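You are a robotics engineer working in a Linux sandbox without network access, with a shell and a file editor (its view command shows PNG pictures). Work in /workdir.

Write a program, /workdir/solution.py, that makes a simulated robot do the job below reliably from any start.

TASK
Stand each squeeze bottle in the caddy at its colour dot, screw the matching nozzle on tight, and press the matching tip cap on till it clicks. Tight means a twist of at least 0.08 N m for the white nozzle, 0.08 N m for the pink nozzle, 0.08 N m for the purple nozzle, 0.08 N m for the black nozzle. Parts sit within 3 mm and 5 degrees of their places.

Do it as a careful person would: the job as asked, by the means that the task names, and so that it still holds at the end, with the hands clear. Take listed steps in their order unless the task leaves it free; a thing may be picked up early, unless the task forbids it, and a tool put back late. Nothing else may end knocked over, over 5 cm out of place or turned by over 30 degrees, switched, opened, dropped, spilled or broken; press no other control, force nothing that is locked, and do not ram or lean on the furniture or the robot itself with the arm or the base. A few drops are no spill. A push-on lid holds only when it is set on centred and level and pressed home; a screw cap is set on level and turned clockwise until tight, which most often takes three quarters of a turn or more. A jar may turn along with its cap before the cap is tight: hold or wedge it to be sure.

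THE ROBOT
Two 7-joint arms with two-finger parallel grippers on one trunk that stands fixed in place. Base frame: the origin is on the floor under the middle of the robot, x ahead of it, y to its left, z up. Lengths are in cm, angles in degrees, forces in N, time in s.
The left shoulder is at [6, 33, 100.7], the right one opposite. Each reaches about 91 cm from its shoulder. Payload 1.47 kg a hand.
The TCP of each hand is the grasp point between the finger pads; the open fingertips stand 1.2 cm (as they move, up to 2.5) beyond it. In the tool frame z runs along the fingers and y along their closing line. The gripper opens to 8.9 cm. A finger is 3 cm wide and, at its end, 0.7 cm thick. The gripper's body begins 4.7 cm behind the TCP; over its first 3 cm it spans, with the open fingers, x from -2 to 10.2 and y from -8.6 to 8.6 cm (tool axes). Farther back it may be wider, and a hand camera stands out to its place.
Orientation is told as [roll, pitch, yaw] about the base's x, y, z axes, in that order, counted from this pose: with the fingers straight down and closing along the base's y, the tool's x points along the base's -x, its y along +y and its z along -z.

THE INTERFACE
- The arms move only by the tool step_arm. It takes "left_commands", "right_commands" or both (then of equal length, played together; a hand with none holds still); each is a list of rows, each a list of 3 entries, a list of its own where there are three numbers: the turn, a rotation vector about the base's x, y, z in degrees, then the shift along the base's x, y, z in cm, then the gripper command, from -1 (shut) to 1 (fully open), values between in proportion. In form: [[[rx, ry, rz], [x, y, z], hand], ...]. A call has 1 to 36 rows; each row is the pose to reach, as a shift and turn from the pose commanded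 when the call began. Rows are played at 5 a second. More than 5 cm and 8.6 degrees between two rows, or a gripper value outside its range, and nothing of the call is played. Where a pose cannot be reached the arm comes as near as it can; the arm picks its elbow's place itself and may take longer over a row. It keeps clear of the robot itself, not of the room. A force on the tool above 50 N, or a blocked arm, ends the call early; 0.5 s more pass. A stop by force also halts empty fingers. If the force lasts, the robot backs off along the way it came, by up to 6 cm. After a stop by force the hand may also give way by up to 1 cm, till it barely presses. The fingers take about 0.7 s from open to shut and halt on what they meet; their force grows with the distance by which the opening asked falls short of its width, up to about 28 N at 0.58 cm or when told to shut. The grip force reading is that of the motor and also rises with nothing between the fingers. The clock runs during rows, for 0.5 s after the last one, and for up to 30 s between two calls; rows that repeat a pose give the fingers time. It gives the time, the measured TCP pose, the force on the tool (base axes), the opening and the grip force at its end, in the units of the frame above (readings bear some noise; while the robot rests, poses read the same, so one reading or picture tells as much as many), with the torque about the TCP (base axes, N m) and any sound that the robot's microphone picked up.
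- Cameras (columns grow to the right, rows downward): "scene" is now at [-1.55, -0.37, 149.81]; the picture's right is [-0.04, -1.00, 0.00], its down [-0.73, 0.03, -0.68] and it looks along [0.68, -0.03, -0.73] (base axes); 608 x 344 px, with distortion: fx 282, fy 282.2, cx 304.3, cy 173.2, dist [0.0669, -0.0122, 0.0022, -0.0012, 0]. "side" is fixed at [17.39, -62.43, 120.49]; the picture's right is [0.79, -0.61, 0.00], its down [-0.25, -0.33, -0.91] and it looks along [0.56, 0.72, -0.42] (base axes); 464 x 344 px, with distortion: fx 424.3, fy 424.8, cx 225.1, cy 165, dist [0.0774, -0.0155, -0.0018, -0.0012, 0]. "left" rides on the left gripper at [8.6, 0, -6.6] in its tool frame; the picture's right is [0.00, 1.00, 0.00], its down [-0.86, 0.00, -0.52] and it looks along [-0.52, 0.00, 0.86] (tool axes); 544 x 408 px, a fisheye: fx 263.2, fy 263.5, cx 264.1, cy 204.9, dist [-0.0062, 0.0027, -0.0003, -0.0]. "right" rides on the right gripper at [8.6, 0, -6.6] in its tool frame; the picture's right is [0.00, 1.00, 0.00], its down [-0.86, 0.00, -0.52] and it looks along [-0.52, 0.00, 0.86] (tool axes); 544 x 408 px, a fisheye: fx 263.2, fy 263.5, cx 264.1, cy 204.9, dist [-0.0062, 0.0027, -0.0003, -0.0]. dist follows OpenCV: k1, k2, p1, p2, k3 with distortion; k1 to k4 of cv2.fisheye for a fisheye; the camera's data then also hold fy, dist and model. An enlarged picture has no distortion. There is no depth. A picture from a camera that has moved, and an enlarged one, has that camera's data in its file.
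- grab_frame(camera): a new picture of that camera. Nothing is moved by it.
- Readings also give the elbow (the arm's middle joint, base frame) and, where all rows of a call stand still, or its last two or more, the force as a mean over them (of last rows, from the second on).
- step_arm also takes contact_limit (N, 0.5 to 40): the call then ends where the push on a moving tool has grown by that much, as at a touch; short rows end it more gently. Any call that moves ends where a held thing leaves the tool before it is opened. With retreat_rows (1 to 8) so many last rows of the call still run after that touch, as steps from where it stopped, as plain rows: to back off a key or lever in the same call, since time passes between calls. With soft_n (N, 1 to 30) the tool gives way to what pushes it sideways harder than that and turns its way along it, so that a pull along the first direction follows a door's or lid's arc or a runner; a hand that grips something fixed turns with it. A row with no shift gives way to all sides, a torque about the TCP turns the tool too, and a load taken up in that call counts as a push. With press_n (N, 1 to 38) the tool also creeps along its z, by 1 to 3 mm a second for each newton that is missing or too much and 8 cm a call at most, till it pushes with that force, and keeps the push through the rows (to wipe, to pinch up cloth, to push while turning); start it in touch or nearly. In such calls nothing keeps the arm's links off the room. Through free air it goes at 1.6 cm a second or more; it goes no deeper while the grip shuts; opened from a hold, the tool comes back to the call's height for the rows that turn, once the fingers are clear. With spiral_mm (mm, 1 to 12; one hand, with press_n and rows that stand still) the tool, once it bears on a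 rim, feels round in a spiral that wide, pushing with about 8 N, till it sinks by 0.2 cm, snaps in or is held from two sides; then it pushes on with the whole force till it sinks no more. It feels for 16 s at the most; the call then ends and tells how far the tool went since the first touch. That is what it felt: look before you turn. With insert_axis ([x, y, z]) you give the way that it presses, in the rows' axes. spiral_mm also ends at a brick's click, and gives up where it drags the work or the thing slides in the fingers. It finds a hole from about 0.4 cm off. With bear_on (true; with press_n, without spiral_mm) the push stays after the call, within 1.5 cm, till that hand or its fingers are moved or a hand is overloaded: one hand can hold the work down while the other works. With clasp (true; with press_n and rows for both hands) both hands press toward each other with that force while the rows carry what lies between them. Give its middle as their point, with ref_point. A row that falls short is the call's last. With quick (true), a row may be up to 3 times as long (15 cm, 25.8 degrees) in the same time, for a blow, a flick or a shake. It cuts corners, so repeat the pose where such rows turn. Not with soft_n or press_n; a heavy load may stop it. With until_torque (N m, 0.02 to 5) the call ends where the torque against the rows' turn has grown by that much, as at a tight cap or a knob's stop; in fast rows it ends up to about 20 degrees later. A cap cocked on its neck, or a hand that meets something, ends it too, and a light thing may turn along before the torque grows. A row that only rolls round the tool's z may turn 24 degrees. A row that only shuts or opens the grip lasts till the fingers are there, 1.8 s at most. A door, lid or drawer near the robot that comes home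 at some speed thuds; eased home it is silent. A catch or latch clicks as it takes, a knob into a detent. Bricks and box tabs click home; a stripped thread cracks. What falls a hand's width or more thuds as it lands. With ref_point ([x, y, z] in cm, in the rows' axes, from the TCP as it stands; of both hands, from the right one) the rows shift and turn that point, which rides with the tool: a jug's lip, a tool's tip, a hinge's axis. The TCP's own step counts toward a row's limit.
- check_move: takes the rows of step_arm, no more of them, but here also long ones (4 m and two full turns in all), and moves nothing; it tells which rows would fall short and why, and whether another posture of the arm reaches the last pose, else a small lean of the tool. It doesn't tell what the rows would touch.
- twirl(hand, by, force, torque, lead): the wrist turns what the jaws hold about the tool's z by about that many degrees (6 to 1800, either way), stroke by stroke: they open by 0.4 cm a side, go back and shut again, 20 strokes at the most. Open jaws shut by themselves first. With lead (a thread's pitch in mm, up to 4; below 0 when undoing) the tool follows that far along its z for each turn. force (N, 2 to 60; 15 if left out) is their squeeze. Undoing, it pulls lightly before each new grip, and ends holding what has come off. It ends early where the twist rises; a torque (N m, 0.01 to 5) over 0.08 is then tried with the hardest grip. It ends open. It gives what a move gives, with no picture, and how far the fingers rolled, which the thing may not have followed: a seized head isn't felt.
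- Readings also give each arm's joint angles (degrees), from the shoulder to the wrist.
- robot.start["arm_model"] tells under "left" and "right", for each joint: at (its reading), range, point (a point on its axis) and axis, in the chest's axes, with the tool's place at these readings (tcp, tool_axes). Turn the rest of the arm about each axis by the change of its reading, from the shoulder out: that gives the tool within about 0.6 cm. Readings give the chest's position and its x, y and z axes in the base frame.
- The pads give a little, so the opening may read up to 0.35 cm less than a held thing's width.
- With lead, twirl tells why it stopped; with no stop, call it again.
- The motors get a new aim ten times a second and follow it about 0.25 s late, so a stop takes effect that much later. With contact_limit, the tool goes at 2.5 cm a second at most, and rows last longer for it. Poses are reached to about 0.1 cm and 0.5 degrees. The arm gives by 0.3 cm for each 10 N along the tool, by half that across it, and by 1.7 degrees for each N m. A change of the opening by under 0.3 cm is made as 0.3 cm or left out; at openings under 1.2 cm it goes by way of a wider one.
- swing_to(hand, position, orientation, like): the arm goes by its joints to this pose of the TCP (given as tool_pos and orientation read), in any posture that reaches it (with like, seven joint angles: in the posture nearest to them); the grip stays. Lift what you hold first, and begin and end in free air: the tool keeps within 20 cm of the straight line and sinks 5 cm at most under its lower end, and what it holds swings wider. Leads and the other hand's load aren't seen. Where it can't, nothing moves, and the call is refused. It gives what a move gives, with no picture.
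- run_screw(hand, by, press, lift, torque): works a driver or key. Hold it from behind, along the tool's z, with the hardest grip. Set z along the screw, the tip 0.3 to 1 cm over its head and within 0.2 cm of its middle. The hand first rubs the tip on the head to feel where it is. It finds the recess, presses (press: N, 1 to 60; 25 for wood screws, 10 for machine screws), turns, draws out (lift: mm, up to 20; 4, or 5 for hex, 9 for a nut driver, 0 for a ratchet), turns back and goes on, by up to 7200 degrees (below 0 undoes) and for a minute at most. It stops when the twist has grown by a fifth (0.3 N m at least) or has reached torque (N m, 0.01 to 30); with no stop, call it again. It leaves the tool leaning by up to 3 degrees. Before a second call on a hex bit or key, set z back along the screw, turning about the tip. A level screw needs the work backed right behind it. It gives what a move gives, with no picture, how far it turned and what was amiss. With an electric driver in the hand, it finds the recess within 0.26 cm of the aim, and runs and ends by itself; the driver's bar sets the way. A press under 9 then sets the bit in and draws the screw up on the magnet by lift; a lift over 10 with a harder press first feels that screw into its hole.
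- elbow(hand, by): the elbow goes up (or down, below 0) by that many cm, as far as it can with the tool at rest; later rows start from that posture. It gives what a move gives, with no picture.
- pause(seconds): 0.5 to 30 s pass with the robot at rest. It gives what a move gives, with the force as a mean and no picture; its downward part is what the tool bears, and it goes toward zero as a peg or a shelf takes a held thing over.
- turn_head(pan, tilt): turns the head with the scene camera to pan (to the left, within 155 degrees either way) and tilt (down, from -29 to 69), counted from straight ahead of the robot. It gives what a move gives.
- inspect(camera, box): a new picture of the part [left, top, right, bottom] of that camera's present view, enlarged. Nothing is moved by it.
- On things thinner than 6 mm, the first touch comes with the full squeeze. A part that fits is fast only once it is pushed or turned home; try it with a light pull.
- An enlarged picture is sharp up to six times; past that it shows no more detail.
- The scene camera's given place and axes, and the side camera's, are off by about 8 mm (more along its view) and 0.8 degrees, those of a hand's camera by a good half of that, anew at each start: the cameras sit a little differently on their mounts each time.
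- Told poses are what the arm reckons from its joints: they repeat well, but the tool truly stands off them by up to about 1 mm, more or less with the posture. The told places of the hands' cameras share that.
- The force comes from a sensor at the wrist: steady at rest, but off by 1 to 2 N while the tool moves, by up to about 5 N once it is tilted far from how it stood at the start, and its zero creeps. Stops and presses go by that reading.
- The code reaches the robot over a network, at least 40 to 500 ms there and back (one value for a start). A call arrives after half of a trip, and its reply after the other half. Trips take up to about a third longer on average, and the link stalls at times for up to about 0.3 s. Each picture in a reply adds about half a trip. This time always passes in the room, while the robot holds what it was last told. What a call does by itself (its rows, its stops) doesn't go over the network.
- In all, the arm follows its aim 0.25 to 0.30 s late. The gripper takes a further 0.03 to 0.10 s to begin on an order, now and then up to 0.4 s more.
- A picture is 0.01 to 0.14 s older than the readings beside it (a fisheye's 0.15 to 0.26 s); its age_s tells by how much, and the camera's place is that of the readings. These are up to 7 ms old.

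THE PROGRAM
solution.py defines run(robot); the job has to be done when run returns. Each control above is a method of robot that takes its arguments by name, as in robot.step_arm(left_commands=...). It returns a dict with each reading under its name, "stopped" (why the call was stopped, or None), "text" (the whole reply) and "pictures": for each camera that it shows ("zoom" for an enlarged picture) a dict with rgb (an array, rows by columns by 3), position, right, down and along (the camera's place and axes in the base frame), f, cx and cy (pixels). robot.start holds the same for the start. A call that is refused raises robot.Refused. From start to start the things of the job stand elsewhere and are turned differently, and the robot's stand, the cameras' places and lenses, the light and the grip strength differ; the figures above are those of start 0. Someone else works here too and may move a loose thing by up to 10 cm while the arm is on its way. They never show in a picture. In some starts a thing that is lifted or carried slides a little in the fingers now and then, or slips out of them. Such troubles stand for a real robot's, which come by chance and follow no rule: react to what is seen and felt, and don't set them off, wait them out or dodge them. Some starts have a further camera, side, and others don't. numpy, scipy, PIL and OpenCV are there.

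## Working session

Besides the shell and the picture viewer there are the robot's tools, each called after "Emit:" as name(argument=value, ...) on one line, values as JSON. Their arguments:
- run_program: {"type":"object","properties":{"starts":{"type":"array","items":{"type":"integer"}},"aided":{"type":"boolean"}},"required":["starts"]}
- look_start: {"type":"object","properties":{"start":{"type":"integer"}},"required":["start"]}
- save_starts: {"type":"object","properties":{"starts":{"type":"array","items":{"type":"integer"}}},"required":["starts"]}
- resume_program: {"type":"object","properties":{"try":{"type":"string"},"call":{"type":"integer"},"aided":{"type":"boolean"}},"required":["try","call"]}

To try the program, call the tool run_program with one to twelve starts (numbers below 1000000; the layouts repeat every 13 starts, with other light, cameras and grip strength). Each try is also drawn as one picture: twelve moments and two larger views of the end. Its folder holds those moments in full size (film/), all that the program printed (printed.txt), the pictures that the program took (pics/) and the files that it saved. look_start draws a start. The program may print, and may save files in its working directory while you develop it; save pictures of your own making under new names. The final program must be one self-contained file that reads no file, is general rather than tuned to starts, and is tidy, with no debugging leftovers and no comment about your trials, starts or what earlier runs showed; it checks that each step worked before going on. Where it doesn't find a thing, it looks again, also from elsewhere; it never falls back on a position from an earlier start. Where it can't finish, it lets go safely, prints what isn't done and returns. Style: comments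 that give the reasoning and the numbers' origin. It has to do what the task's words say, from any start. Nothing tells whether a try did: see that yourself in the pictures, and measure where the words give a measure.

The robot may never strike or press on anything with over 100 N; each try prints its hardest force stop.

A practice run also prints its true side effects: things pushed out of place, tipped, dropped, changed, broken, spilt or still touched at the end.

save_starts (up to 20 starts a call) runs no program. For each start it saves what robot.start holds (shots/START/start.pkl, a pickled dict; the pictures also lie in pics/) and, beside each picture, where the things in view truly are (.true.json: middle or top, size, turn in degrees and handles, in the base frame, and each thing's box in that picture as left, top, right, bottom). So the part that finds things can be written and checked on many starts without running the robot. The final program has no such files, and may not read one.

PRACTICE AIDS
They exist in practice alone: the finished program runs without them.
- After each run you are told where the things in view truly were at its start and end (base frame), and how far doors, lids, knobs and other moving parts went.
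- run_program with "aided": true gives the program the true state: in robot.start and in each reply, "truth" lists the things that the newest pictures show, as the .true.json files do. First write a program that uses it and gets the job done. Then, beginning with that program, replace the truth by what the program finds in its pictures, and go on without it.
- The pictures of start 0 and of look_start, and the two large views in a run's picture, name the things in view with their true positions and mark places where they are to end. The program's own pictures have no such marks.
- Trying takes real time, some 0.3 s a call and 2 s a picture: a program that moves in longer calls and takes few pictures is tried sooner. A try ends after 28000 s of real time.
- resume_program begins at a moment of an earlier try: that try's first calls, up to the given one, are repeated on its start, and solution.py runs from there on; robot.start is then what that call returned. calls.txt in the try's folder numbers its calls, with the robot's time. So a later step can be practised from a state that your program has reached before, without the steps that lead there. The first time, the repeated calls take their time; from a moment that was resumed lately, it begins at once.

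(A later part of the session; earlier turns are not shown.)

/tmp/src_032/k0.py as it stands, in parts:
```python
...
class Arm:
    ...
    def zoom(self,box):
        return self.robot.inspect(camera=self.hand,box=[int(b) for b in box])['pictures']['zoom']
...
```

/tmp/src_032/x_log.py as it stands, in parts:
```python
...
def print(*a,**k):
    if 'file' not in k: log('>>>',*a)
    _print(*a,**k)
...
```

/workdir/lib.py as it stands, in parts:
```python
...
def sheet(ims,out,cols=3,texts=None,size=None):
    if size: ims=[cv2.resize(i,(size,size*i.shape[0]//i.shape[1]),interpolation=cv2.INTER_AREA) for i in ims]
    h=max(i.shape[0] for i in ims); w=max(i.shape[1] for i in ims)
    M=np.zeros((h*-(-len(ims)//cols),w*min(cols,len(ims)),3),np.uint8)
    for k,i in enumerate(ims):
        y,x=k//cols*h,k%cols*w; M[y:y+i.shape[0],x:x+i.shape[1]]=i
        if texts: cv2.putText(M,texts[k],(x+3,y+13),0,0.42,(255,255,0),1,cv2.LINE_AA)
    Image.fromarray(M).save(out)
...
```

Emit:
run_program(starts=[165,166,167,168,169,170,171,172,173,174,175,176], aided=false)

```text
start 165: the program ran to its end; ended at 1331 s after 767 calls; force stops 0; side effects: none; picture: runs/032_start165/film.png
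truly, at the start (base frame, cm): bottle caddy middle [78.6, 5.9, 75.6], turned -97.0 degrees; white squeeze bottle middle [62.4, -15.0, 77.8], turned -105.0 degrees; pink squeeze bottle middle [73.4, 28.6, 77.8], turned 3.0 degrees; purple squeeze bottle middle [67.5, -7.5, 77.8], turned 11.0 degrees; black squeeze bottle middle [69.5, 12.9, 77.8], turned -176.0 degrees; white nozzle middle [67.8, -0.6, 75.3], turned -68.0 degrees; white tip cap middle [54.4, 10.7, 74.8], turned 153.0 degrees; pink nozzle middle [62.5, -0.3, 75.3], turned 74.0 degrees; pink tip cap middle [58.6, 27.7, 74.7], turned 40.0 degrees; purple nozzle middle [60.0, 16.2, 75.3], turned 146.0 degrees; purple tip cap middle [60.3, -7.6, 74.7], turned 121.0 degrees; black nozzle middle [61.0, 8.0, 75.3], turned -147.0 degrees; black tip cap middle [54.2, 7.3, 74.7], turned 167.0 degrees; green dosing cup middle [54.2, -19.8, 76.0], turned 180.0 degrees; green dosing cup middle [54.2, -26.4, 76.0], turned 180.0 degrees; label card middle [62.0, 53.0, 91.1], turned -90.0 degrees
truly, at the end (base frame, cm): bottle caddy middle [78.6, 5.9, 75.6], turned -97.0 degrees; white squeeze bottle middle [80.5, 14.7, 78.6], turned -99.0 degrees; pink squeeze bottle middle [79.7, 8.7, 78.6], turned -99.0 degrees; purple squeeze bottle middle [79.0, 2.8, 78.6], turned -9.0 degrees; black squeeze bottle middle [78.2, -3.2, 78.6], turned 172.0 degrees; white nozzle middle [80.5, 14.7, 83.0], turned -8.0 degrees; white tip cap middle [80.5, 14.7, 84.5], turned 115.0 degrees; pink nozzle middle [79.7, 8.7, 83.0], turned -9.0 degrees; pink tip cap middle [79.7, 8.7, 84.5], turned 159.0 degrees; purple nozzle middle [79.0, 2.8, 83.0], turned -11.0 degrees; purple tip cap middle [79.0, 2.8, 84.5], turned -173.0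 degrees; black nozzle middle [78.2, -3.2, 83.0], turned 6.0 degrees; black tip cap middle [78.2, -3.2, 84.5], turned -172.0 degrees; label card middle [62.0, 53.0, 91.1], turned -90.0 degrees; green dosing cup middle [54.2, -46.2, 76.0], turned 180.0 degrees; green dosing cup middle [54.2, -39.6, 76.0], turned 180.0 degrees
truly, parts that move: top sink unit drawer slides from 0 (shut) to 475 (open) mm: 0 at the start, 0 to 0 on the way, 0 at the end
black bottle: in place
purple bottle: in place
white bottle: in place
pink bottle: in place
white nozzle: in place
white nozzle: turned by 909 degrees, to a twist of 0.20 N m
black nozzle: in place
black nozzle: turned by 910 degrees, to a twist of 0.33 N m
pink nozzle: in place
pink nozzle: turned by 909 degrees, to a twist of 0.28 N m
purple nozzle: in place
purple nozzle: turned by 906 degrees, to a twist of 0.48 N m
white tip cap: in place
purple tip cap: in place
black tip cap: in place
trouble: there is no way to take the pink tip cap
pink tip cap: drawn into the open
pink tip cap: in place
white: done
pink: done
purple: done
black: done

start 166: the program ran to its end; ended at 1576 s after 853 calls; force stops 0; side effects: none; picture: runs/032_start166/film.png
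truly, at the start (base frame, cm): bottle caddy middle [76.9, 11.7, 75.6], turned -88.0 degrees; white squeeze bottle middle [55.0, -13.9, 77.8], turned 1.0 degrees; pink squeeze bottle middle [68.2, 25.9, 77.8], turned -50.0 degrees; purple squeeze bottle middle [70.2, -4.8, 77.8], turned 91.0 degrees; black squeeze bottle middle [55.9, 22.4, 77.8], turned -7.0 degrees; white nozzle middle [61.9, 5.4, 75.3], turned 67.0 degrees; white tip cap middle [57.0, 3.7, 74.7], turned 23.0 degrees; pink nozzle middle [62.6, -7.4, 75.3], turned -38.0 degrees; pink tip cap middle [53.4, 14.0, 74.7], turned 112.0 degrees; purple nozzle middle [62.7, 13.7, 75.3], turned 45.0 degrees; purple tip cap middle [65.5, -13.6, 74.7], turned -132.0 degrees; black nozzle middle [68.7, 13.7, 75.3], turned 179.0 degrees; black tip cap middle [50.9, 0.6, 74.7], turned 128.0 degrees; green dosing cup middle [54.2, -19.8, 76.0], turned 180.0 degrees; green dosing cup middle [54.2, -26.4, 76.0], turned 180.0 degrees; green dosing cup middle [54.2, -33.0, 76.0], turned 180.0 degrees
truly, at the end (base frame, cm): bottle caddy middle [76.9, 11.8, 75.6], turned -88.0 degrees; white squeeze bottle middle [77.4, 20.8, 78.6], turned 91.0 degrees; pink squeeze bottle middle [77.6, 14.8, 78.6], turned -91.0 degrees; purple squeeze bottle middle [77.8, 8.8, 78.6], turned 91.0 degrees; black squeeze bottle middle [78.0, 2.8, 78.6], turned 90.0 degrees; white nozzle middle [77.4, 20.8, 83.0], turned -1.0 degrees; white tip cap middle [77.4, 20.8, 84.5], turned -123.0 degrees; pink nozzle middle [77.6, 14.8, 83.0], turned 29.0 degrees; pink tip cap middle [77.6, 14.8, 84.5], turned -164.0 degrees; purple nozzle middle [77.8, 8.8, 83.0], turned -14.0 degrees; purple tip cap middle [77.8, 8.8, 84.5], turned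 -177.0 degrees; black nozzle middle [78.0, 2.8, 83.0], turned 3.0 degrees; black tip cap middle [78.0, 2.8, 84.5], turned -178.0 degrees; label card middle [62.0, 53.0, 91.1], turned -90.0 degrees; green dosing cup middle [54.2, -46.2, 76.0], turned 180.0 degrees; green dosing cup middle [54.2, -39.6, 76.0], turned 180.0 degrees
truly, parts that move: top sink unit drawer slides from 0 (shut) to 475 (open) mm: 0 at the start, 0 to 0 on the way, 0 at the end
purple bottle: in place
trouble: the bottle is no longer between the fingers
pink bottle: in place
white bottle: in place
black bottle: in place
pink nozzle: in place
pink nozzle: turned by 910 degrees, to a twist of 0.23 N m
purple nozzle: in place
purple nozzle: turned by 907 degrees, to a twist of 0.33 N m
white nozzle: in place
white nozzle: turned by 908 degrees, to a twist of 0.26 N m
black nozzle: moved to where it can be taken
black nozzle: in place
black nozzle: turned by 917 degrees, to a twist of 0.36 N m
pink tip cap: in place
white tip cap: in place
purple tip cap: in place
black tip cap: in place
white: done
pink: done
purple: done
black: done

start 167: the program ran to its end; ended at 1252 s after 801 calls; force stops 0; side effects: none; picture: runs/032_start167/film.png
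truly, at the start (base frame, cm): bottle caddy middle [76.9, 4.3, 75.6], turned -99.0 degrees; white squeeze bottle middle [59.9, -5.1, 77.8], turned -175.0 degrees; pink squeeze bottle middle [75.1, 24.2, 77.8], turned 101.0 degrees; purple squeeze bottle middle [73.0, -14.1, 77.8], turned -156.0 degrees; black squeeze bottle middle [67.9, 26.5, 77.8], turned 160.0 degrees; white nozzle middle [65.5, 3.0, 75.3], turned -69.0 degrees; white tip cap middle [53.9, -0.2, 74.7], turned 105.0 degrees; pink nozzle middle [67.1, -9.1, 75.3], turned -87.0 degrees; pink tip cap middle [57.5, 18.2, 74.8], turned -177.0 degrees; purple nozzle middle [55.3, 10.6, 75.7], turned 150.0 degrees; purple tip cap middle [61.1, 5.5, 74.7], turned -119.0 degrees; black nozzle middle [61.9, 14.7, 75.3], turned 117.0 degrees; black tip cap middle [59.8, 1.0, 74.7], turned -138.0 degrees; green dosing cup middle [54.2, -19.8, 76.0], turned 180.0 degrees; green dosing cup middle [54.2, -26.4, 76.0], turned 180.0 degrees; green dosing cup middle [54.2, -33.0, 76.0], turned 180.0 degrees
truly, at the end (base frame, cm): bottle caddy middle [76.9, 4.3, 75.6], turned -99.0 degrees; white squeeze bottle middle [79.1, 13.1, 78.6], turned 169.0 degrees; pink squeeze bottle middle [78.1, 7.1, 78.6], turned 79.0 degrees; purple squeeze bottle middle [77.1, 1.2, 78.6], turned 169.0 degrees; black squeeze bottle middle [76.1, -4.7, 78.6], turned 79.0 degrees; white nozzle middle [79.1, 13.1, 83.0], turned 18.0 degrees; white tip cap middle [79.1, 13.1, 84.5], turned -173.0 degrees; pink nozzle middle [78.1, 7.1, 83.0], turned -2.0 degrees; pink tip cap middle [78.1, 7.1, 84.5], turned 159.0 degrees; purple nozzle middle [77.1, 1.2, 83.0], turned -56.0 degrees; purple tip cap middle [77.1, 1.2, 84.5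], turned 172.0 degrees; black nozzle middle [76.1, -4.7, 83.0], turned -10.0 degrees; black tip cap middle [76.1, -4.7, 84.5], turned -57.0 degrees; label card middle [62.0, 53.0, 91.1], turned -90.0 degrees; green dosing cup middle [54.2, -46.2, 76.0], turned 180.0 degrees; green dosing cup middle [54.2, -39.6, 76.0], turned 180.0 degrees
purple bottle: in place
white bottle: in place
pink bottle: in place
black bottle: in place
purple nozzle: in place
purple nozzle: turned by 933 degrees, to a twist of 0.24 N m
white nozzle: in place
white nozzle: turned by 921 degrees, to a twist of 0.29 N m
pink nozzle: in place
pink nozzle: turned by 912 degrees, to a twist of 0.27 N m
black nozzle: in place
black nozzle: turned by 910 degrees, to a twist of 0.19 N m
pink tip cap: in place
white tip cap: in place
purple tip cap: in place
trouble: the tip cap is no longer between the fingers
black tip cap: moved to where it can be taken
black tip cap: in place
white: done
pink: done
purple: done
black: done

start 168: the program ran to its end; ended at 1355 s after 730 calls; force stops 0; side effects: none; picture: runs/032_start168/film.png
truly, at the start (base frame, cm): bottle caddy middle [78.0, 5.9, 75.6], turned -96.0 degrees; white squeeze bottle middle [74.2, -10.7, 77.8], turned 171.0 degrees; pink squeeze bottle middle [65.2, 24.2, 77.8], turned 3.0 degrees; purple squeeze bottle middle [66.6, -17.1, 77.8], turned -112.0 degrees; black squeeze bottle middle [57.6, 11.3, 77.8], turned 79.0 degrees; white nozzle middle [65.6, -5.3, 75.3], turned -102.0 degrees; white tip cap middle [58.8, -7.4, 74.7], turned 52.0 degrees; pink nozzle middle [58.1, -2.0, 75.3], turned -73.0 degrees; pink tip cap middle [51.9, 10.4, 74.7], turned 53.0 degrees; purple nozzle middle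 [67.5, 12.4, 75.7], turned -144.0 degrees; purple tip cap middle [54.4, -10.2, 74.7], turned 63.0 degrees; black nozzle middle [64.0, 4.3, 75.3], turned 10.0 degrees; black tip cap middle [50.8, 6.8, 74.7], turned 57.0 degrees; green dosing cup middle [54.2, -24.8, 76.0], turned 180.0 degrees; green dosing cup middle [54.2, -31.4, 76.0], turned 180.0 degrees; label card middle [62.0, 48.0, 91.1], turned -90.0 degrees
truly, at the end (base frame, cm): bottle caddy middle [77.9, 5.9, 75.6], turned -96.0 degrees; white squeeze bottle middle [79.6, 14.8, 78.6], turned 172.0 degrees; pink squeeze bottle middle [79.0, 8.8, 78.6], turned -97.0 degrees; purple squeeze bottle middle [78.4, 2.8, 78.6], turned -98.0 degrees; black squeeze bottle middle [77.8, -3.1, 78.6], turned 82.0 degrees; white nozzle middle [79.6, 14.8, 83.0], turned 6.0 degrees; white tip cap middle [79.6, 14.8, 84.5], turned -154.0 degrees; pink nozzle middle [79.0, 8.8, 83.0], turned 7.0 degrees; pink tip cap middle [79.0, 8.8, 84.5], turned -156.0 degrees; purple nozzle middle [78.4, 2.8, 83.0], turned 12.0 degrees; purple tip cap middle [78.4, 2.8, 84.5], turned -171.0 degrees; black nozzle middle [77.8, -3.1, 83.0], turned -23.0 degrees; black tip cap middle [77.8, -3.1, 84.5], turned 173.0 degrees; label card middle [62.0, 48.0, 91.1], turned -90.0 degrees; green dosing cup middle [54.2, -51.2, 76.0], turned 180.0 degrees; green dosing cup middle [54.2, -44.6, 76.0], turned 180.0 degrees
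truly, parts that move: top sink unit drawer slides from 0 (shut) to 475 (open) mm: 0 at the start, 0 to 0 on the way, 0 at the end
purple bottle: in place
black bottle: in place
white bottle: in place
pink bottle: in place
purple nozzle: in place
purple nozzle: turned by 910 degrees, to a twist of 0.29 N m
pink nozzle: in place
pink nozzle: turned by 909 degrees, to a twist of 0.39 N m
white nozzle: in place
white nozzle: turned by 909 degrees, to a twist of 0.24 N m
black nozzle: in place
black nozzle: turned by 919 degrees, to a twist of 0.32 N m
purple tip cap: in place
black tip cap: in place
pink tip cap: in place
white tip cap: in place
white: done
pink: done
purple: done
black: done

start 169: the program ran to its end; ended at 1279 s after 780 calls; force stops 0; side effects: none; picture: runs/032_start169/film.png
truly, at the start (base frame, cm): bottle caddy middle [80.0, 0.0, 75.6], turned -82.0 degrees; white squeeze bottle middle [70.5, -9.7, 77.8], turned -172.0 degrees; pink squeeze bottle middle [70.6, -2.0, 77.8], turned -103.0 degrees; purple squeeze bottle middle [61.8, -23.6, 77.8], turned -7.0 degrees; black squeeze bottle middle [53.5, 14.8, 77.8], turned 90.0 degrees; white nozzle middle [71.0, -15.1, 75.7], turned 179.0 degrees; white tip cap middle [59.2, -6.5, 74.7], turned 108.0 degrees; pink nozzle middle [60.0, -11.7, 75.3], turned -81.0 degrees; pink tip cap middle [62.4, 1.7, 74.7], turned 167.0 degrees; purple nozzle middle [71.2, 17.2, 75.3], turned 170.0 degrees; purple tip cap middle [49.0, -23.2, 74.7], turned -96.0 degrees; black nozzle middle [62.6, 10.5, 75.3], turned 48.0 degrees; black tip cap middle [50.4, -8.1, 74.7], turned -90.0 degrees; green dosing cup middle [54.2, -29.8, 76.0], turned 180.0 degrees; green dosing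 cup middle [54.2, -36.4, 76.0], turned 180.0 degrees; label card middle [62.0, 43.0, 91.1], turned -90.0 degrees
truly, at the end (base frame, cm): bottle caddy middle [80.0, 0.0, 75.6], turned -82.0 degrees; white squeeze bottle middle [79.5, 9.0, 78.6], turned -174.0 degrees; pink squeeze bottle middle [80.3, 3.1, 78.6], turned -84.0 degrees; purple squeeze bottle middle [81.2, -2.9, 78.6], turned 6.0 degrees; black squeeze bottle middle [82.0, -8.8, 78.6], turned 96.0 degrees; white nozzle middle [79.5, 9.0, 83.0], turned 20.0 degrees; white tip cap middle [79.5, 9.0, 84.5], turned -171.0 degrees; pink nozzle middle [80.3, 3.1, 83.0], turned 4.0 degrees; pink tip cap middle [80.3, 3.1, 84.5], turned -172.0 degrees; purple nozzle middle [81.2, -2.9, 83.0], turned 7.0 degrees; purple tip cap middle [81.2, -2.9, 84.5], turned -171.0 degrees; black nozzle middle [82.0, -8.8, 83.0], turned -8.0 degrees; black tip cap middle [82.0, -8.8, 84.5], turned 173.0 degrees; label card middle [62.0, 43.0, 91.1], turned -90.0 degrees; green dosing cup middle [54.2, -49.6, 76.0], turned 180.0 degrees; green dosing cup middle [54.2, -43.0, 76.0], turned 180.0 degrees
truly, parts that move: top sink unit drawer slides from 0 (shut) to 475 (open) mm: 0 at the start, 0 to 0 on the way, 0 at the end
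pink bottle: in place
white bottle: in place
trouble: the bottle is no longer between the fingers
purple bottle: in place
black bottle: in place
white nozzle: in place
white nozzle: turned by 918 degrees, to a twist of 0.26 N m
black nozzle: in place
black nozzle: turned by 910 degrees, to a twist of 0.43 N m
pink nozzle: in place
pink nozzle: turned by 914 degrees, to a twist of 0.28 N m
purple nozzle: in place
purple nozzle: turned by 907 degrees, to a twist of 0.49 N m
white tip cap: in place
black tip cap: in place
purple tip cap: in place
pink tip cap: in place
white: done
pink: done
purple: done
black: done

start 170: the program ran to its end; ended at 1586 s after 807 calls; force stops 0; side effects: none; picture: runs/032_start170/film.png
truly, at the start (base frame, cm): bottle caddy middle [79.2, 10.0, 75.6], turned -87.0 degrees; white squeeze bottle middle [56.7, -8.4, 77.8], turned 100.0 degrees; pink squeeze bottle middle [68.8, 25.6, 77.8], turned 0.0 degrees; purple squeeze bottle middle [67.5, -7.9, 77.8], turned 105.0 degrees; black squeeze bottle middle [53.9, 25.8, 77.8], turned 36.0 degrees; white nozzle middle [69.8, 2.7, 75.3], turned -133.0 degrees; white tip cap middle [59.1, 28.5, 74.7], turned 97.0 degrees; pink nozzle middle [59.5, 2.1, 75.3], turned -177.0 degrees; pink tip cap middle [59.7, 7.8, 74.7], turned -106.0 degrees; purple nozzle middle [66.4, 18.1, 75.3], turned 153.0 degrees; purple tip cap middle [54.8, -2.1, 74.7], turned 36.0 degrees; black nozzle middle [70.6, 10.2, 75.3], turned -60.0 degrees; black tip cap middle [57.3, 12.2, 74.7], turned -98.0 degrees; green dosing cup middle [54.2, -14.8, 76.0], turned 180.0 degrees; green dosing cup middle [54.2, -21.4, 76.0], turned 180.0 degrees; green dosing cup middle [54.2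, -28.0, 76.0], turned 180.0 degrees
truly, at the end (base frame, cm): bottle caddy middle [79.2, 10.0, 75.6], turned -87.0 degrees; white squeeze bottle middle [79.5, 19.0, 78.6], turned 91.0 degrees; pink squeeze bottle middle [79.8, 13.1, 78.6], turned 1.0 degrees; purple squeeze bottle middle [80.1, 7.1, 78.6], turned 91.0 degrees; black squeeze bottle middle [80.4, 1.1, 78.6], turned 2.0 degrees; white nozzle middle [79.5, 19.0, 83.0], turned 16.0 degrees; white tip cap middle [79.5, 19.0, 84.5], turned -166.0 degrees; pink nozzle middle [79.8, 13.1, 83.0], turned 6.0 degrees; pink tip cap middle [79.8, 13.1, 84.5], turned -179.0 degrees; purple nozzle middle [80.1, 7.1, 83.0], turned 1.0 degrees; purple tip cap middle [80.1, 7.1, 84.5], turned -163.0 degrees; black nozzle middle [80.4, 1.1, 83.0], turned 1.0 degrees; black tip cap middle [80.4, 1.1, 84.5], turned -177.0 degrees; label card middle [62.0, 58.0, 91.1], turned -90.0 degrees; green dosing cup middle [54.2, -41.2, 76.0], turned 180.0 degrees; green dosing cup middle [54.2, -34.6, 76.0], turned 180.0 degrees
truly, parts that move: top sink unit drawer slides from 0 (shut) to 475 (open) mm: 0 at the start, 0 to 0 on the way, 0 at the end
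black bottle: in place
white bottle: in place
purple bottle: in place
pink bottle: in place
black nozzle: in place
black nozzle: turned by 908 degrees, to a twist of 0.33 N m
trouble: the jaws shut to 0.00 cm, which is not a nozzle's width
pink nozzle: in place
pink nozzle: turned by 905 degrees, to a twist of 0.27 N m
purple nozzle: in place
purple nozzle: turned by 918 degrees, to a twist of 0.20 N m
white nozzle: in place
white nozzle: turned by 908 degrees, to a twist of 0.33 N m
purple tip cap: in place
black tip cap: in place
pink tip cap: in place
trouble: there is no way to take the white tip cap
white tip cap: drawn into the open
white tip cap: in place
white: done
pink: done
purple: done
black: done

start 171: the program ran to its end; ended at 2240 s after 1684 calls; force stops 0; side effects: none; picture: runs/032_start171/film.png
truly, at the start (base frame, cm): bottle caddy middle [78.8, 9.7, 75.6], turned -86.0 degrees; white squeeze bottle middle [55.6, -3.1, 77.8], turned -63.0 degrees; pink squeeze bottle middle [77.2, 32.7, 77.8], turned -156.0 degrees; purple squeeze bottle middle [67.5, -0.4, 77.8], turned 13.0 degrees; black squeeze bottle middle [70.7, 34.3, 77.8], turned -16.0 degrees; white nozzle middle [70.7, 16.3, 75.3], turned 86.0 degrees; white tip cap middle [63.0, 15.2, 74.7], turned -4.0 degrees; pink nozzle middle [63.1, 5.1, 75.3], turned -90.0 degrees; pink tip cap middle [56.0, 20.8, 74.7], turned -3.0 degrees; purple nozzle middle [65.9, 26.1, 75.3], turned -170.0 degrees; purple tip cap middle [51.9, 12.0, 74.7], turned 56.0 degrees; black nozzle middle [70.0, 8.3, 75.3], turned 16.0 degrees; black tip cap middle [52.9, 6.7, 74.7], turned -161.0 degrees; green dosing cup middle [54.2, -14.8, 76.0], turned 180.0 degrees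; green dosing cup middle [54.2, -21.4, 76.0], turned 180.0 degrees; green dosing cup middle [54.2, -28.0, 76.0], turned 180.0 degrees
truly, at the end (base frame, cm): bottle caddy middle [78.8, 9.7, 75.6], turned -86.0 degrees; white squeeze bottle middle [55.3, -1.8, 77.8], turned -47.0 degrees; pink squeeze bottle middle [79.4, 12.7, 78.6], turned 2.0 degrees; purple squeeze bottle middle [79.8, 6.7, 78.6], turned 2.0 degrees; black squeeze bottle middle [80.3, 0.8, 78.6], turned -86.0 degrees; white nozzle middle [70.7, 16.3, 75.3], turned 86.0 degrees; white tip cap middle [63.0, 15.2, 74.7], turned -4.0 degrees; pink nozzle middle [79.4, 12.7, 83.0], turned 17.0 degrees; pink tip cap middle [79.4, 12.7, 84.5], turned -177.0 degrees; purple nozzle middle [79.8, 6.7, 83.0], turned 4.0 degrees; purple tip cap middle [79.8, 6.7, 84.5], turned 159.0 degrees; black nozzle middle [62.4, 4.5, 75.3], turned -90.0 degrees; black tip cap middle [52.9, 6.7, 74.7], turned -161.0 degrees; label card middle [62.0, 58.0, 91.1], turned -90.0 degrees; green dosing cup middle [54.2, -41.2, 76.0], turned 180.0 degrees; green dosing cup middle [54.2, -34.6, 76.0], turned 180.0 degrees
truly, parts that move: top sink unit drawer slides from 0 (shut) to 475 (open) mm: 0 at the start, 0 to 0 on the way, 0 at the end
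purple bottle: in place
black bottle: in place
trouble: the bottle is no longer between the fingers
trouble: no white or pink bottle is in sight
trouble: no white or pink bottle is in sight
trouble: there is no way to take the pink bottle
trouble: the fingers get no hold of the pink bottle
trouble: there is no way to take the pink bottle
trouble: there is no way to take the pink bottle
trouble: there is no way to take the pink bottle
trouble: no white bottle is in sight
trouble: no white bottle is in sight
trouble: no white bottle is in sight
trouble: no white bottle is in sight
trouble: no white bottle is in sight
trouble: no white bottle is in sight
purple nozzle: in place
purple nozzle: turned by 917 degrees, to a twist of 0.27 N m
trouble: no black nozzle is in sight
trouble: no black nozzle is in sight
trouble: no black nozzle is in sight
trouble: no black nozzle is in sight
trouble: no black nozzle is in sight
trouble: no black nozzle is in sight
trouble: no black nozzle is in sight
trouble: no black nozzle is in sight
trouble: there is no way to take the purple tip cap
purple tip cap: in place
pink bottle: drawn into the open
pink bottle: in place
trouble: no white bottle is in sight
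trouble: no white bottle is in sight
trouble: no white bottle is in sight
trouble: no white bottle is in sight
trouble: no white bottle is in sight
trouble: no white bottle is in sight
trouble: no white bottle is in sight
trouble: no white bottle is in sight
trouble: there is no way to take the black nozzle
pink nozzle: in place
pink nozzle: turned by 906 degrees, to a twist of 0.21 N m
black nozzle: moved to where it can be taken
trouble: no black nozzle is in sight
trouble: no black nozzle is in sight
trouble: no black nozzle is in sight
trouble: no black nozzle is in sight
trouble: no black nozzle is in sight
trouble: no black nozzle is in sight
trouble: there is no way to take the pink tip cap
trouble: there is no way to take the pink tip cap
pink tip cap: drawn into the open
pink tip cap: in place
white: NOT DONE: bottle stood in the caddy, nozzle screwed tight, tip cap pressed on
pink: done
purple: done
black: NOT DONE: nozzle screwed tight, tip cap pressed on

start 172: the program ran to its end; ended at 1201 s after 753 calls; force stops 0; side effects: none; picture: runs/032_start172/film.png
truly, at the start (base frame, cm): bottle caddy middle [80.6, 17.7, 75.6], turned -86.0 degrees; white squeeze bottle middle [61.8, 8.8, 77.8], turned -176.0 degrees; pink squeeze bottle middle [73.7, 37.6, 77.8], turned -4.0 degrees; purple squeeze bottle middle [68.4, -1.9, 77.8], turned 67.0 degrees; black squeeze bottle middle [71.1, 24.0, 77.8], turned -92.0 degrees; white nozzle middle [71.4, 18.1, 75.7], turned 174.0 degrees; white tip cap middle [60.0, 23.6, 74.7], turned 22.0 degrees; pink nozzle middle [64.7, 16.5, 75.3], turned 68.0 degrees; pink tip cap middle [57.2, 37.1, 74.7], turned -140.0 degrees; purple nozzle middle [60.3, 30.0, 75.3], turned 1.0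 degrees; purple tip cap middle [65.7, 4.2, 74.7], turned -86.0 degrees; black nozzle middle [55.4, 22.2, 75.3], turned 88.0 degrees; black tip cap middle [58.3, 3.4, 74.8], turned 173.0 degrees; green dosing cup middle [54.2, -9.8, 76.0], turned 180.0 degrees; green dosing cup middle [54.2, -16.4, 76.0], turned 180.0 degrees; green dosing cup middle [54.2, -23.0, 76.0], turned 180.0 degrees
truly, at the end (base frame, cm): bottle caddy middle [80.6, 17.7, 75.6], turned -86.0 degrees; white squeeze bottle middle [80.8, 26.7, 78.6], turned -178.0 degrees; pink squeeze bottle middle [81.2, 20.7, 78.6], turned -88.0 degrees; purple squeeze bottle middle [81.6, 14.7, 78.6], turned 92.0 degrees; black squeeze bottle middle [82.0, 8.7, 78.6], turned -88.0 degrees; white nozzle middle [80.8, 26.7, 83.0], turned -19.0 degrees; white tip cap middle [80.8, 26.7, 84.5], turned -146.0 degrees; pink nozzle middle [81.2, 20.7, 83.0], turned 3.0 degrees; pink tip cap middle [81.2, 20.7, 84.5], turned -161.0 degrees; purple nozzle middle [81.6, 14.7, 83.0], turned 2.0 degrees; purple tip cap middle [81.6, 14.7, 84.5], turned -160.0 degrees; black nozzle middle [82.0, 8.7, 83.0], turned -13.0 degrees; black tip cap middle [82.0, 8.7, 84.5], turned 161.0 degrees; label card middle [62.0, 63.0, 91.1], turned -90.0 degrees; green dosing cup middle [54.2, -36.2, 76.0], turned 180.0 degrees; green dosing cup middle [54.2, -29.6, 76.0], turned 180.0 degrees
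truly, parts that move: top sink unit drawer slides from 0 (shut) to 475 (open) mm: 0 at the start, 0 to 0 on the way, 0 at the end
white bottle: in place
purple bottle: in place
black bottle: in place
pink bottle: in place
white nozzle: in place
white nozzle: turned by 906 degrees, to a twist of 0.38 N m
pink nozzle: in place
pink nozzle: turned by 912 degrees, to a twist of 0.28 N m
black nozzle: in place
black nozzle: turned by 907 degrees, to a twist of 0.45 N m
purple nozzle: in place
purple nozzle: turned by 907 degrees, to a twist of 0.54 N m
black tip cap: in place
white tip cap: in place
purple tip cap: in place
pink tip cap: in place
white: done
pink: done
purple: done
black: done

start 173: the program ran to its end; ended at 1286 s after 789 calls; force stops 0; side effects: none; picture: runs/032_start173/film.png
truly, at the start (base frame, cm): bottle caddy middle [81.8, 4.3, 75.6], turned -91.0 degrees; white squeeze bottle middle [58.5, -18.1, 77.8], turned 128.0 degrees; pink squeeze bottle middle [70.8, 12.9, 77.8], turned -99.0 degrees; purple squeeze bottle middle [71.4, -16.5, 77.8], turned -40.0 degrees; black squeeze bottle middle [71.6, 21.5, 77.8], turned -7.0 degrees; white nozzle middle [73.9, -5.7, 75.3], turned 175.0 degrees; white tip cap middle [70.1, -1.6, 74.8], turned -159.0 degrees; pink nozzle middle [64.3, -7.0, 75.3], turned 4.0 degrees; pink tip cap middle [60.1, 9.7, 74.7], turned -23.0 degrees; purple nozzle middle [65.8, 17.2, 75.3], turned -94.0 degrees; purple tip cap middle [66.0, -0.3, 74.7], turned -18.0 degrees; black nozzle middle [71.4, 3.6, 75.3], turned -115.0 degrees; black tip cap middle [60.5, -11.5, 74.7], turned -66.0 degrees; green dosing cup middle [59.2, -24.8, 76.0], turned 180.0 degrees; green dosing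 cup middle [59.2, -31.4, 76.0], turned 180.0 degrees; green dosing cup middle [59.2, -38.0, 76.0], turned 180.0 degrees
truly, at the end (base frame, cm): bottle caddy middle [81.8, 4.3, 75.6], turned -91.0 degrees; white squeeze bottle middle [82.8, 13.3, 78.6], turned 177.0 degrees; pink squeeze bottle middle [82.6, 7.3, 78.6], turned -93.0 degrees; purple squeeze bottle middle [82.5, 1.3, 78.6], turned -3.0 degrees; black squeeze bottle middle [82.4, -4.7, 78.6], turned -93.0 degrees; white nozzle middle [82.8, 13.3, 83.0], turned -4.0 degrees; white tip cap middle [82.8, 13.3, 84.5], turned -160.0 degrees; pink nozzle middle [82.6, 7.3, 83.0], turned -4.0 degrees; pink tip cap middle [82.6, 7.3, 84.5], turned -165.0 degrees; purple nozzle middle [82.5, 1.3, 83.0], turned 29.0 degrees; purple tip cap middle [82.5, 1.3, 84.5], turned -164.0 degrees; black nozzle middle [82.4, -4.7, 83.0], turned 11.0 degrees; black tip cap middle [82.4, -4.7, 84.5], turned 179.0 degrees; label card middle [67.0, 48.0, 91.1], turned -90.0 degrees; green dosing cup middle [59.2, -51.2, 76.0], turned 180.0 degrees; green dosing cup middle [59.2, -44.6, 76.0], turned 180.0 degrees
truly, parts that move: top sink unit drawer slides from 0 (shut) to 475 (open) mm: 0 at the start, 0 to 0 on the way, 0 at the end
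purple bottle: in place
pink bottle: in place
white bottle: in place
black bottle: in place
pink nozzle: in place
pink nozzle: turned by 911 degrees, to a twist of 0.22 N m
purple nozzle: in place
purple nozzle: turned by 910 degrees, to a twist of 0.31 N m
trouble: the jaws shut to 0.00 cm, which is not a nozzle's width
trouble: the fingers touched something on their way down to the black nozzle
black nozzle: drawn into the open
black nozzle: in place
black nozzle: turned by 911 degrees, to a twist of 0.35 N m
white nozzle: in place
white nozzle: turned by 909 degrees, to a twist of 0.28 N m
white tip cap: in place
purple tip cap: in place
pink tip cap: in place
black tip cap: in place
white: done
pink: done
purple: done
black: done

start 174: the program ran to its end; ended at 2265 s after 1359 calls; force stops 0; side effects: none; picture: runs/032_start174/film.png
truly, at the start (base frame, cm): bottle caddy middle [76.7, 5.0, 75.6], turned -86.0 degrees; white squeeze bottle middle [67.6, -4.3, 77.8], turned -92.0 degrees; pink squeeze bottle middle [76.5, 26.2, 77.8], turned 168.0 degrees; purple squeeze bottle middle [64.4, -14.1, 77.8], turned 17.0 degrees; black squeeze bottle middle [58.9, 25.4, 77.8], turned 154.0 degrees; white nozzle middle [59.8, 9.3, 75.7], turned 171.0 degrees; white tip cap middle [54.7, 5.9, 74.7], turned -25.0 degrees; pink nozzle middle [59.4, 3.4, 75.7], turned 170.0 degrees; pink tip cap middle [64.5, 22.8, 74.7], turned -149.0 degrees; purple nozzle middle [60.4, 15.8, 75.3], turned 83.0 degrees; purple tip cap middle [57.1, -3.7, 74.7], turned -52.0 degrees; black nozzle middle [67.9, 12.4, 75.3], turned 110.0 degrees; black tip cap middle [53.5, 2.1, 74.7], turned -1.0 degrees; green dosing cup middle [54.2, -19.8,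 76.0], turned 180.0 degrees; green dosing cup middle [54.2, -26.4, 76.0], turned 180.0 degrees; label card middle [62.0, 53.0, 91.1], turned -90.0 degrees
truly, at the end (base frame, cm): bottle caddy middle [77.3, -2.3, 75.6], turned -86.0 degrees; white squeeze bottle middle [54.9, -7.6, 77.8], turned -90.0 degrees; pink squeeze bottle middle [77.4, 6.7, 78.6], turned 93.0 degrees; purple squeeze bottle middle [77.8, 0.7, 78.6], turned 93.0 degrees; black squeeze bottle middle [78.2, -5.3, 78.6], turned 93.0 degrees; white nozzle middle [59.8, 9.3, 75.7], turned 171.0 degrees; white tip cap middle [54.7, 5.9, 74.7], turned -25.0 degrees; pink nozzle middle [77.4, 6.7, 83.0], turned -7.0 degrees; pink tip cap middle [77.4, 6.7, 84.5], turned 171.0 degrees; purple nozzle middle [77.8, 0.7, 83.0], turned 3.0 degrees; purple tip cap middle [77.8, 0.7, 84.5], turned -159.0 degrees; black nozzle middle [78.2, -5.3, 83.0], turned 2.0 degrees; black tip cap middle [78.2, -5.3, 84.5], turned -176.0 degrees; label card middle [62.0, 53.0, 91.1], turned -90.0 degrees; green dosing cup middle [54.2, -46.2, 76.0], turned 180.0 degrees; green dosing cup middle [54.2, -39.6, 76.0], turned 180.0 degrees
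truly, parts that move: top sink unit drawer slides from 0 (shut) to 475 (open) mm: 0 at the start, 0 to 0 on the way, 0 at the end
trouble: the white pocket is not seen in its place
trouble: the white bottle does not go into its place
trouble: the white bottle does not go into its place
trouble: the white bottle does not go into its place
trouble: the white bottle does not go into its place
trouble: the white bottle does not go into its place
trouble: the white bottle does not go into its place
trouble: the white bottle does not go into its place
purple bottle: in place
black bottle: in place
pink bottle: in place
pink nozzle: in place
pink nozzle: turned by 910 degrees, to a twist of 0.27 N m
black nozzle: in place
black nozzle: turned by 909 degrees, to a twist of 0.45 N m
purple nozzle: in place
purple nozzle: turned by 921 degrees, to a twist of 0.26 N m
purple tip cap: in place
black tip cap: in place
pink tip cap: in place
trouble: the white pocket is not seen in its place
trouble: the white pocket is not seen in its place
trouble: the white pocket is not seen in its place
trouble: the white pocket is not seen in its place
trouble: the white pocket is not seen in its place
trouble: the white pocket is not seen in its place
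trouble: the white pocket is not seen in its place
trouble: the white pocket is not seen in its place
white: NOT DONE: bottle stood in the caddy, nozzle screwed tight, tip cap pressed on
pink: done
purple: done
black: done

start 175: the program ran to its end; ended at 1206 s after 744 calls; force stops 0; side effects: none; picture: runs/032_start175/film.png
truly, at the start (base frame, cm): bottle caddy middle [77.3, -3.1, 75.6], turned -91.0 degrees; white squeeze bottle middle [66.7, -16.2, 77.8], turned -86.0 degrees; pink squeeze bottle middle [74.3, 14.9, 77.8], turned 104.0 degrees; purple squeeze bottle middle [76.3, -24.2, 77.8], turned -115.0 degrees; black squeeze bottle middle [62.6, 15.1, 77.8], turned 136.0 degrees; white nozzle middle [66.7, -8.7, 75.3], turned 156.0 degrees; white tip cap middle [57.4, -8.0, 74.7], turned -92.0 degrees; pink nozzle middle [62.0, -22.6, 75.3], turned -98.0 degrees; pink tip cap middle [60.2, 2.9, 74.7], turned -98.0 degrees; purple nozzle middle [61.5, 8.0, 75.3], turned -31.0 degrees; purple tip cap middle [51.2, -17.1, 74.7], turned -146.0 degrees; black nozzle middle [69.4, 2.5, 75.3], turned 50.0 degrees; black tip cap middle [54.0, 0.0, 74.7], turned -156.0 degrees; label card middle [62.0, 43.0, 91.1], turned -90.0 degrees; green dosing cup middle [54.2, -29.8, 76.0], turned 180.0 degrees; green dosing cup middle [54.2, -36.4, 76.0], turned 180.0 degrees
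truly, at the end (base frame, cm): bottle caddy middle [77.4, -3.1, 75.6], turned -91.0 degrees; white squeeze bottle middle [78.3, 5.8, 78.6], turned -92.0 degrees; pink squeeze bottle middle [78.2, -0.2, 78.6], turned 89.0 degrees; purple squeeze bottle middle [78.1, -6.2, 78.6], turned -93.0 degrees; black squeeze bottle middle [78.0, -12.2, 78.6], turned 87.0 degrees; white nozzle middle [78.3, 5.8, 83.0], turned -12.0 degrees; white tip cap middle [78.3, 5.8, 84.5], turned 179.0 degrees; pink nozzle middle [78.2, -0.2, 83.0], turned 13.0 degrees; pink tip cap middle [78.2, -0.2, 84.5], turned 163.0 degrees; purple nozzle middle [78.1, -6.2, 83.0], turned 12.0 degrees; purple tip cap middle [78.1, -6.2, 84.5], turned 149.0 degrees; black nozzle middle [78.0, -12.2, 83.0], turned -3.0 degrees; black tip cap middle [78.0, -12.2, 84.5], turned 179.0 degrees; label card middle [62.0, 43.0, 91.1], turned -90.0 degrees; green dosing cup middle [54.2, -49.6, 76.0], turned 180.0 degrees; green dosing cup middle [54.2, -43.0, 76.0], turned 180.0 degrees
truly, parts that move: top sink unit drawer slides from 0 (shut) to 475 (open) mm: 0 at the start, 0 to 0 on the way, 0 at the end
purple bottle: in place
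pink bottle: in place
white bottle: in place
black bottle: in place
black nozzle: in place
black nozzle: turned by 914 degrees, to a twist of 0.37 N m
pink nozzle: in place
pink nozzle: turned by 910 degrees, to a twist of 0.19 N m
purple nozzle: in place
purple nozzle: turned by 911 degrees, to a twist of 0.21 N m
white nozzle: in place
white nozzle: turned by 909 degrees, to a twist of 0.36 N m
white tip cap: in place
pink tip cap: in place
purple tip cap: in place
black tip cap: in place
white: done
pink: done
purple: done
black: done

start 176: the program ran to its end; ended at 1251 s after 785 calls; force stops 0; side effects: none; picture: runs/032_start176/film.png
truly, at the start (base frame, cm): bottle caddy middle [79.5, -3.2, 75.6], turned -97.0 degrees; white squeeze bottle middle [65.4, -15.5, 77.8], turned -82.0 degrees; pink squeeze bottle middle [67.3, 4.2, 77.8], turned 70.0 degrees; purple squeeze bottle middle [65.8, -23.5, 77.8], turned 158.0 degrees; black squeeze bottle middle [58.7, 16.9, 77.8], turned 153.0 degrees; white nozzle middle [69.5, -2.4, 75.3], turned -80.0 degrees; white tip cap middle [52.3, 2.6, 74.8], turned -171.0 degrees; pink nozzle middle [57.3, -17.7, 75.3], turned 98.0 degrees; pink tip cap middle [54.5, -2.1, 74.7], turned -163.0 degrees; purple nozzle middle [64.7, 11.2, 75.3], turned -96.0 degrees; purple tip cap middle [58.4, -1.1, 74.7], turned 136.0 degrees; black nozzle middle [61.6, -6.5, 75.3], turned 40.0 degrees; black tip cap middle [53.0, 6.6, 74.7], turned -98.0 degrees; label card middle [62.0, 43.0, 91.1], turned -90.0 degrees; green dosing cup middle [54.2, -29.8, 76.0], turned 180.0 degrees; green dosing cup middle [54.2, -36.4, 76.0], turned 180.0 degrees
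truly, at the end (base frame, cm): bottle caddy middle [79.5, -3.2, 75.6], turned -97.0 degrees; white squeeze bottle middle [81.4, 5.7, 78.6], turned -98.0 degrees; pink squeeze bottle middle [80.6, -0.3, 78.6], turned 82.0 degrees; purple squeeze bottle middle [79.9, -6.2, 78.6], turned 171.0 degrees; black squeeze bottle middle [79.1, -12.2, 78.6], turned 81.0 degrees; white nozzle middle [81.4, 5.7, 83.0], turned 8.0 degrees; white tip cap middle [81.4, 5.7, 84.5], turned -162.0 degrees; pink nozzle middle [80.6, -0.3, 83.0], turned -8.0 degrees; pink tip cap middle [80.6, -0.3, 84.5], turned 172.0 degrees; purple nozzle middle [79.9, -6.2, 83.0], turned -24.0 degrees; purple tip cap middle [79.9, -6.2, 84.5], turned 157.0 degrees; black nozzle middle [79.1, -12.2, 83.0], turned -10.0 degrees; black tip cap middle [79.1, -12.2, 84.5], turned 173.0 degrees; label card middle [62.0, 43.0, 91.1], turned -90.0 degrees; green dosing cup middle [54.2, -49.6, 76.0], turned 180.0 degrees; green dosing cup middle [54.2, -43.0, 76.0], turned 180.0 degrees
truly, parts that move: top sink unit drawer slides from 0 (shut) to 475 (open) mm: 0 at the start, 0 to 0 on the way, 0 at the end
pink bottle: in place
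purple bottle: in place
trouble: the bottle is no longer between the fingers
black bottle: in place
white bottle: in place
white nozzle: in place
white nozzle: turned by 919 degrees, to a twist of 0.34 N m
purple nozzle: in place
purple nozzle: turned by 910 degrees, to a twist of 0.18 N m
pink nozzle: in place
pink nozzle: turned by 908 degrees, to a twist of 0.31 N m
black nozzle: in place
black nozzle: turned by 909 degrees, to a twist of 0.28 N m
white tip cap: in place
black tip cap: in place
purple tip cap: in place
pink tip cap: in place
white: done
pink: done
purple: done
black: done
```

```bash
cd /workdir
cat > pics.py <<'E'
from lib import *
import re
def index(run):
    calls=[int(l.split()[0]) for l in open(f'runs/{run}/calls.txt') if 'inspect' in l]
    fs=sorted(glob.glob(f'runs/{run}/pics/*zoom.png'),key=lambda f:int(re.findall(r'(\d+)_zoom',f)[0]))
    return dict(zip(calls,fs))
def show(run,ns,cols=4,size=360):
    ix=index(run); sheet([np.array(Image.open(ix[n]).convert('RGB')) for n in ns],'v/m.png',cols,[str(n) for n in ns],size)
def load(f):
    d=json.load(open(f[:-3]+'json')); d['rgb']=np.array(Image.open(f).convert('RGB')); return d
def surveys(run):
    ix=index(run); return [n for n in ix if Image.open(ix[n]).size[0]!=Image.open(ix[n]).size[1] and n+1 in ix and Image.open(ix[n+1]).size[0]!=Image.open(ix[n+1]).size[1]]
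if __name__=='__main__':
    run=sys.argv[1]
    if len(sys.argv)>2: show(run,[int(x) for x in sys.argv[2:]])
    else: print(list(index(run))); print(surveys(run))
E
python pics.py 032_start171 | cut -c1-2500
```

```text
[16, 17, 20, 23, 27, 28, 29, 30, 31, 32, 33, 34, 35, 36, 37, 38, 39, 40, 41, 42, 43, 44, 45, 46, 47, 48, 53, 60, 61, 63, 64, 70, 75, 76, 86, 87, 90, 93, 97, 105, 106, 108, 109, 115, 120, 121, 122, 126, 137, 138, 140, 141, 143, 144, 145, 146, 147, 148, 149, 150, 151, 152, 153, 154, 155, 156, 157, 158, 159, 160, 161, 162, 163, 164, 165, 166, 167, 171, 172, 174, 175, 177, 178, 179, 180, 181, 182, 183, 184, 185, 186, 187, 188, 189, 190, 191, 192, 193, 194, 195, 199, 200, 202, 203, 205, 206, 207, 208, 209, 210, 211, 212, 213, 214, 215, 216, 217, 218, 222, 223, 225, 226, 228, 229, 230, 231, 232, 233, 234, 235, 236, 237, 238, 239, 240, 241, 242, 243, 244, 245, 246, 247, 248, 249, 254, 269, 270, 272, 273, 275, 276, 277, 278, 279, 280, 281, 282, 283, 284, 285, 286, 287, 288, 289, 293, 294, 296, 297, 299, 300, 301, 302, 303, 304, 305, 306, 307, 308, 309, 310, 311, 312, 316, 317, 319, 320, 322, 323, 324, 325, 326, 327, 328, 329, 330, 331, 332, 333, 334, 335, 336, 337, 338, 339, 340, 341, 345, 346, 348, 349, 351, 352, 353, 354, 355, 356, 357, 358, 359, 360, 361, 362, 363, 364, 368, 369, 371, 372, 374, 375, 376, 377, 378, 379, 380, 381, 382, 383, 384, 385, 386, 387, 388, 392, 393, 395, 396, 398, 399, 400, 401, 402, 403, 404, 405, 406, 407, 408, 409, 410, 411, 412, 413, 414, 415, 416, 417, 418, 419, 420, 421, 422, 423, 424, 425, 426, 427, 428, 429, 430, 434, 435, 437, 438, 440, 441, 442, 443, 444, 445, 446, 447, 448, 449, 450, 451, 452, 453, 454, 458, 459, 461, 462, 464, 465, 466, 467, 468, 469, 470, 471, 472, 473, 474, 475, 476, 477, 478, 482, 483, 485, 486, 488, 489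, 490, 491, 492, 493, 494, 495, 496, 497, 498, 499, 500, 501, 502, 503, 504, 505, 506, 507, 508, 509, 510, 514, 515, 517, 518, 520, 521, 522, 523, 524, 525, 526, 527, 528, 529, 530, 531, 536, 547, 548, 550, 551, 557, 562, 626, 631, 632, 633, 634, 635, 636, 637, 638, 639, 640, 641, 642, 643, 644, 645, 646, 650, 651, 653, 654, 656, 657, 658, 659, 660, 661, 662, 663, 664, 665, 669, 670, 672, 673, 675, 676, 677, 678, 679, 680, 681, 682, 683, 684, 685, 686, 687, 688, 689, 690, 691, 692, 693, 697, 698, 700, 701, 703, 704, 705, 706, 707, 708, 709, 710, 711, 712, 713, 714, 715, 716, 720, 721, 723, 724, 726, 727, 728, 729, 730, 731, 732, 733, 734, 735, 736, 740, 741, 743, 744, 746, 747, 748, 749, 750, 751, 752, 753, 754, 755, 756, 757, 758, 759, 760, 761, 765, 766, 768, 769, 771, 772, 773, 774, 775, 776, 777, 778, 779, 780, 781, 782, 783, 784, 785, 786, 790, 791, 793, 794, 796, 797, 798, 799, 800, 801, 802, 803, 804
[]
```

```bash
cd /workdir && python pics.py 032_start171 27 28 120 121 122 126 137 138 143 144 145 146 171 172 199 200
```

```text
(no output)
```

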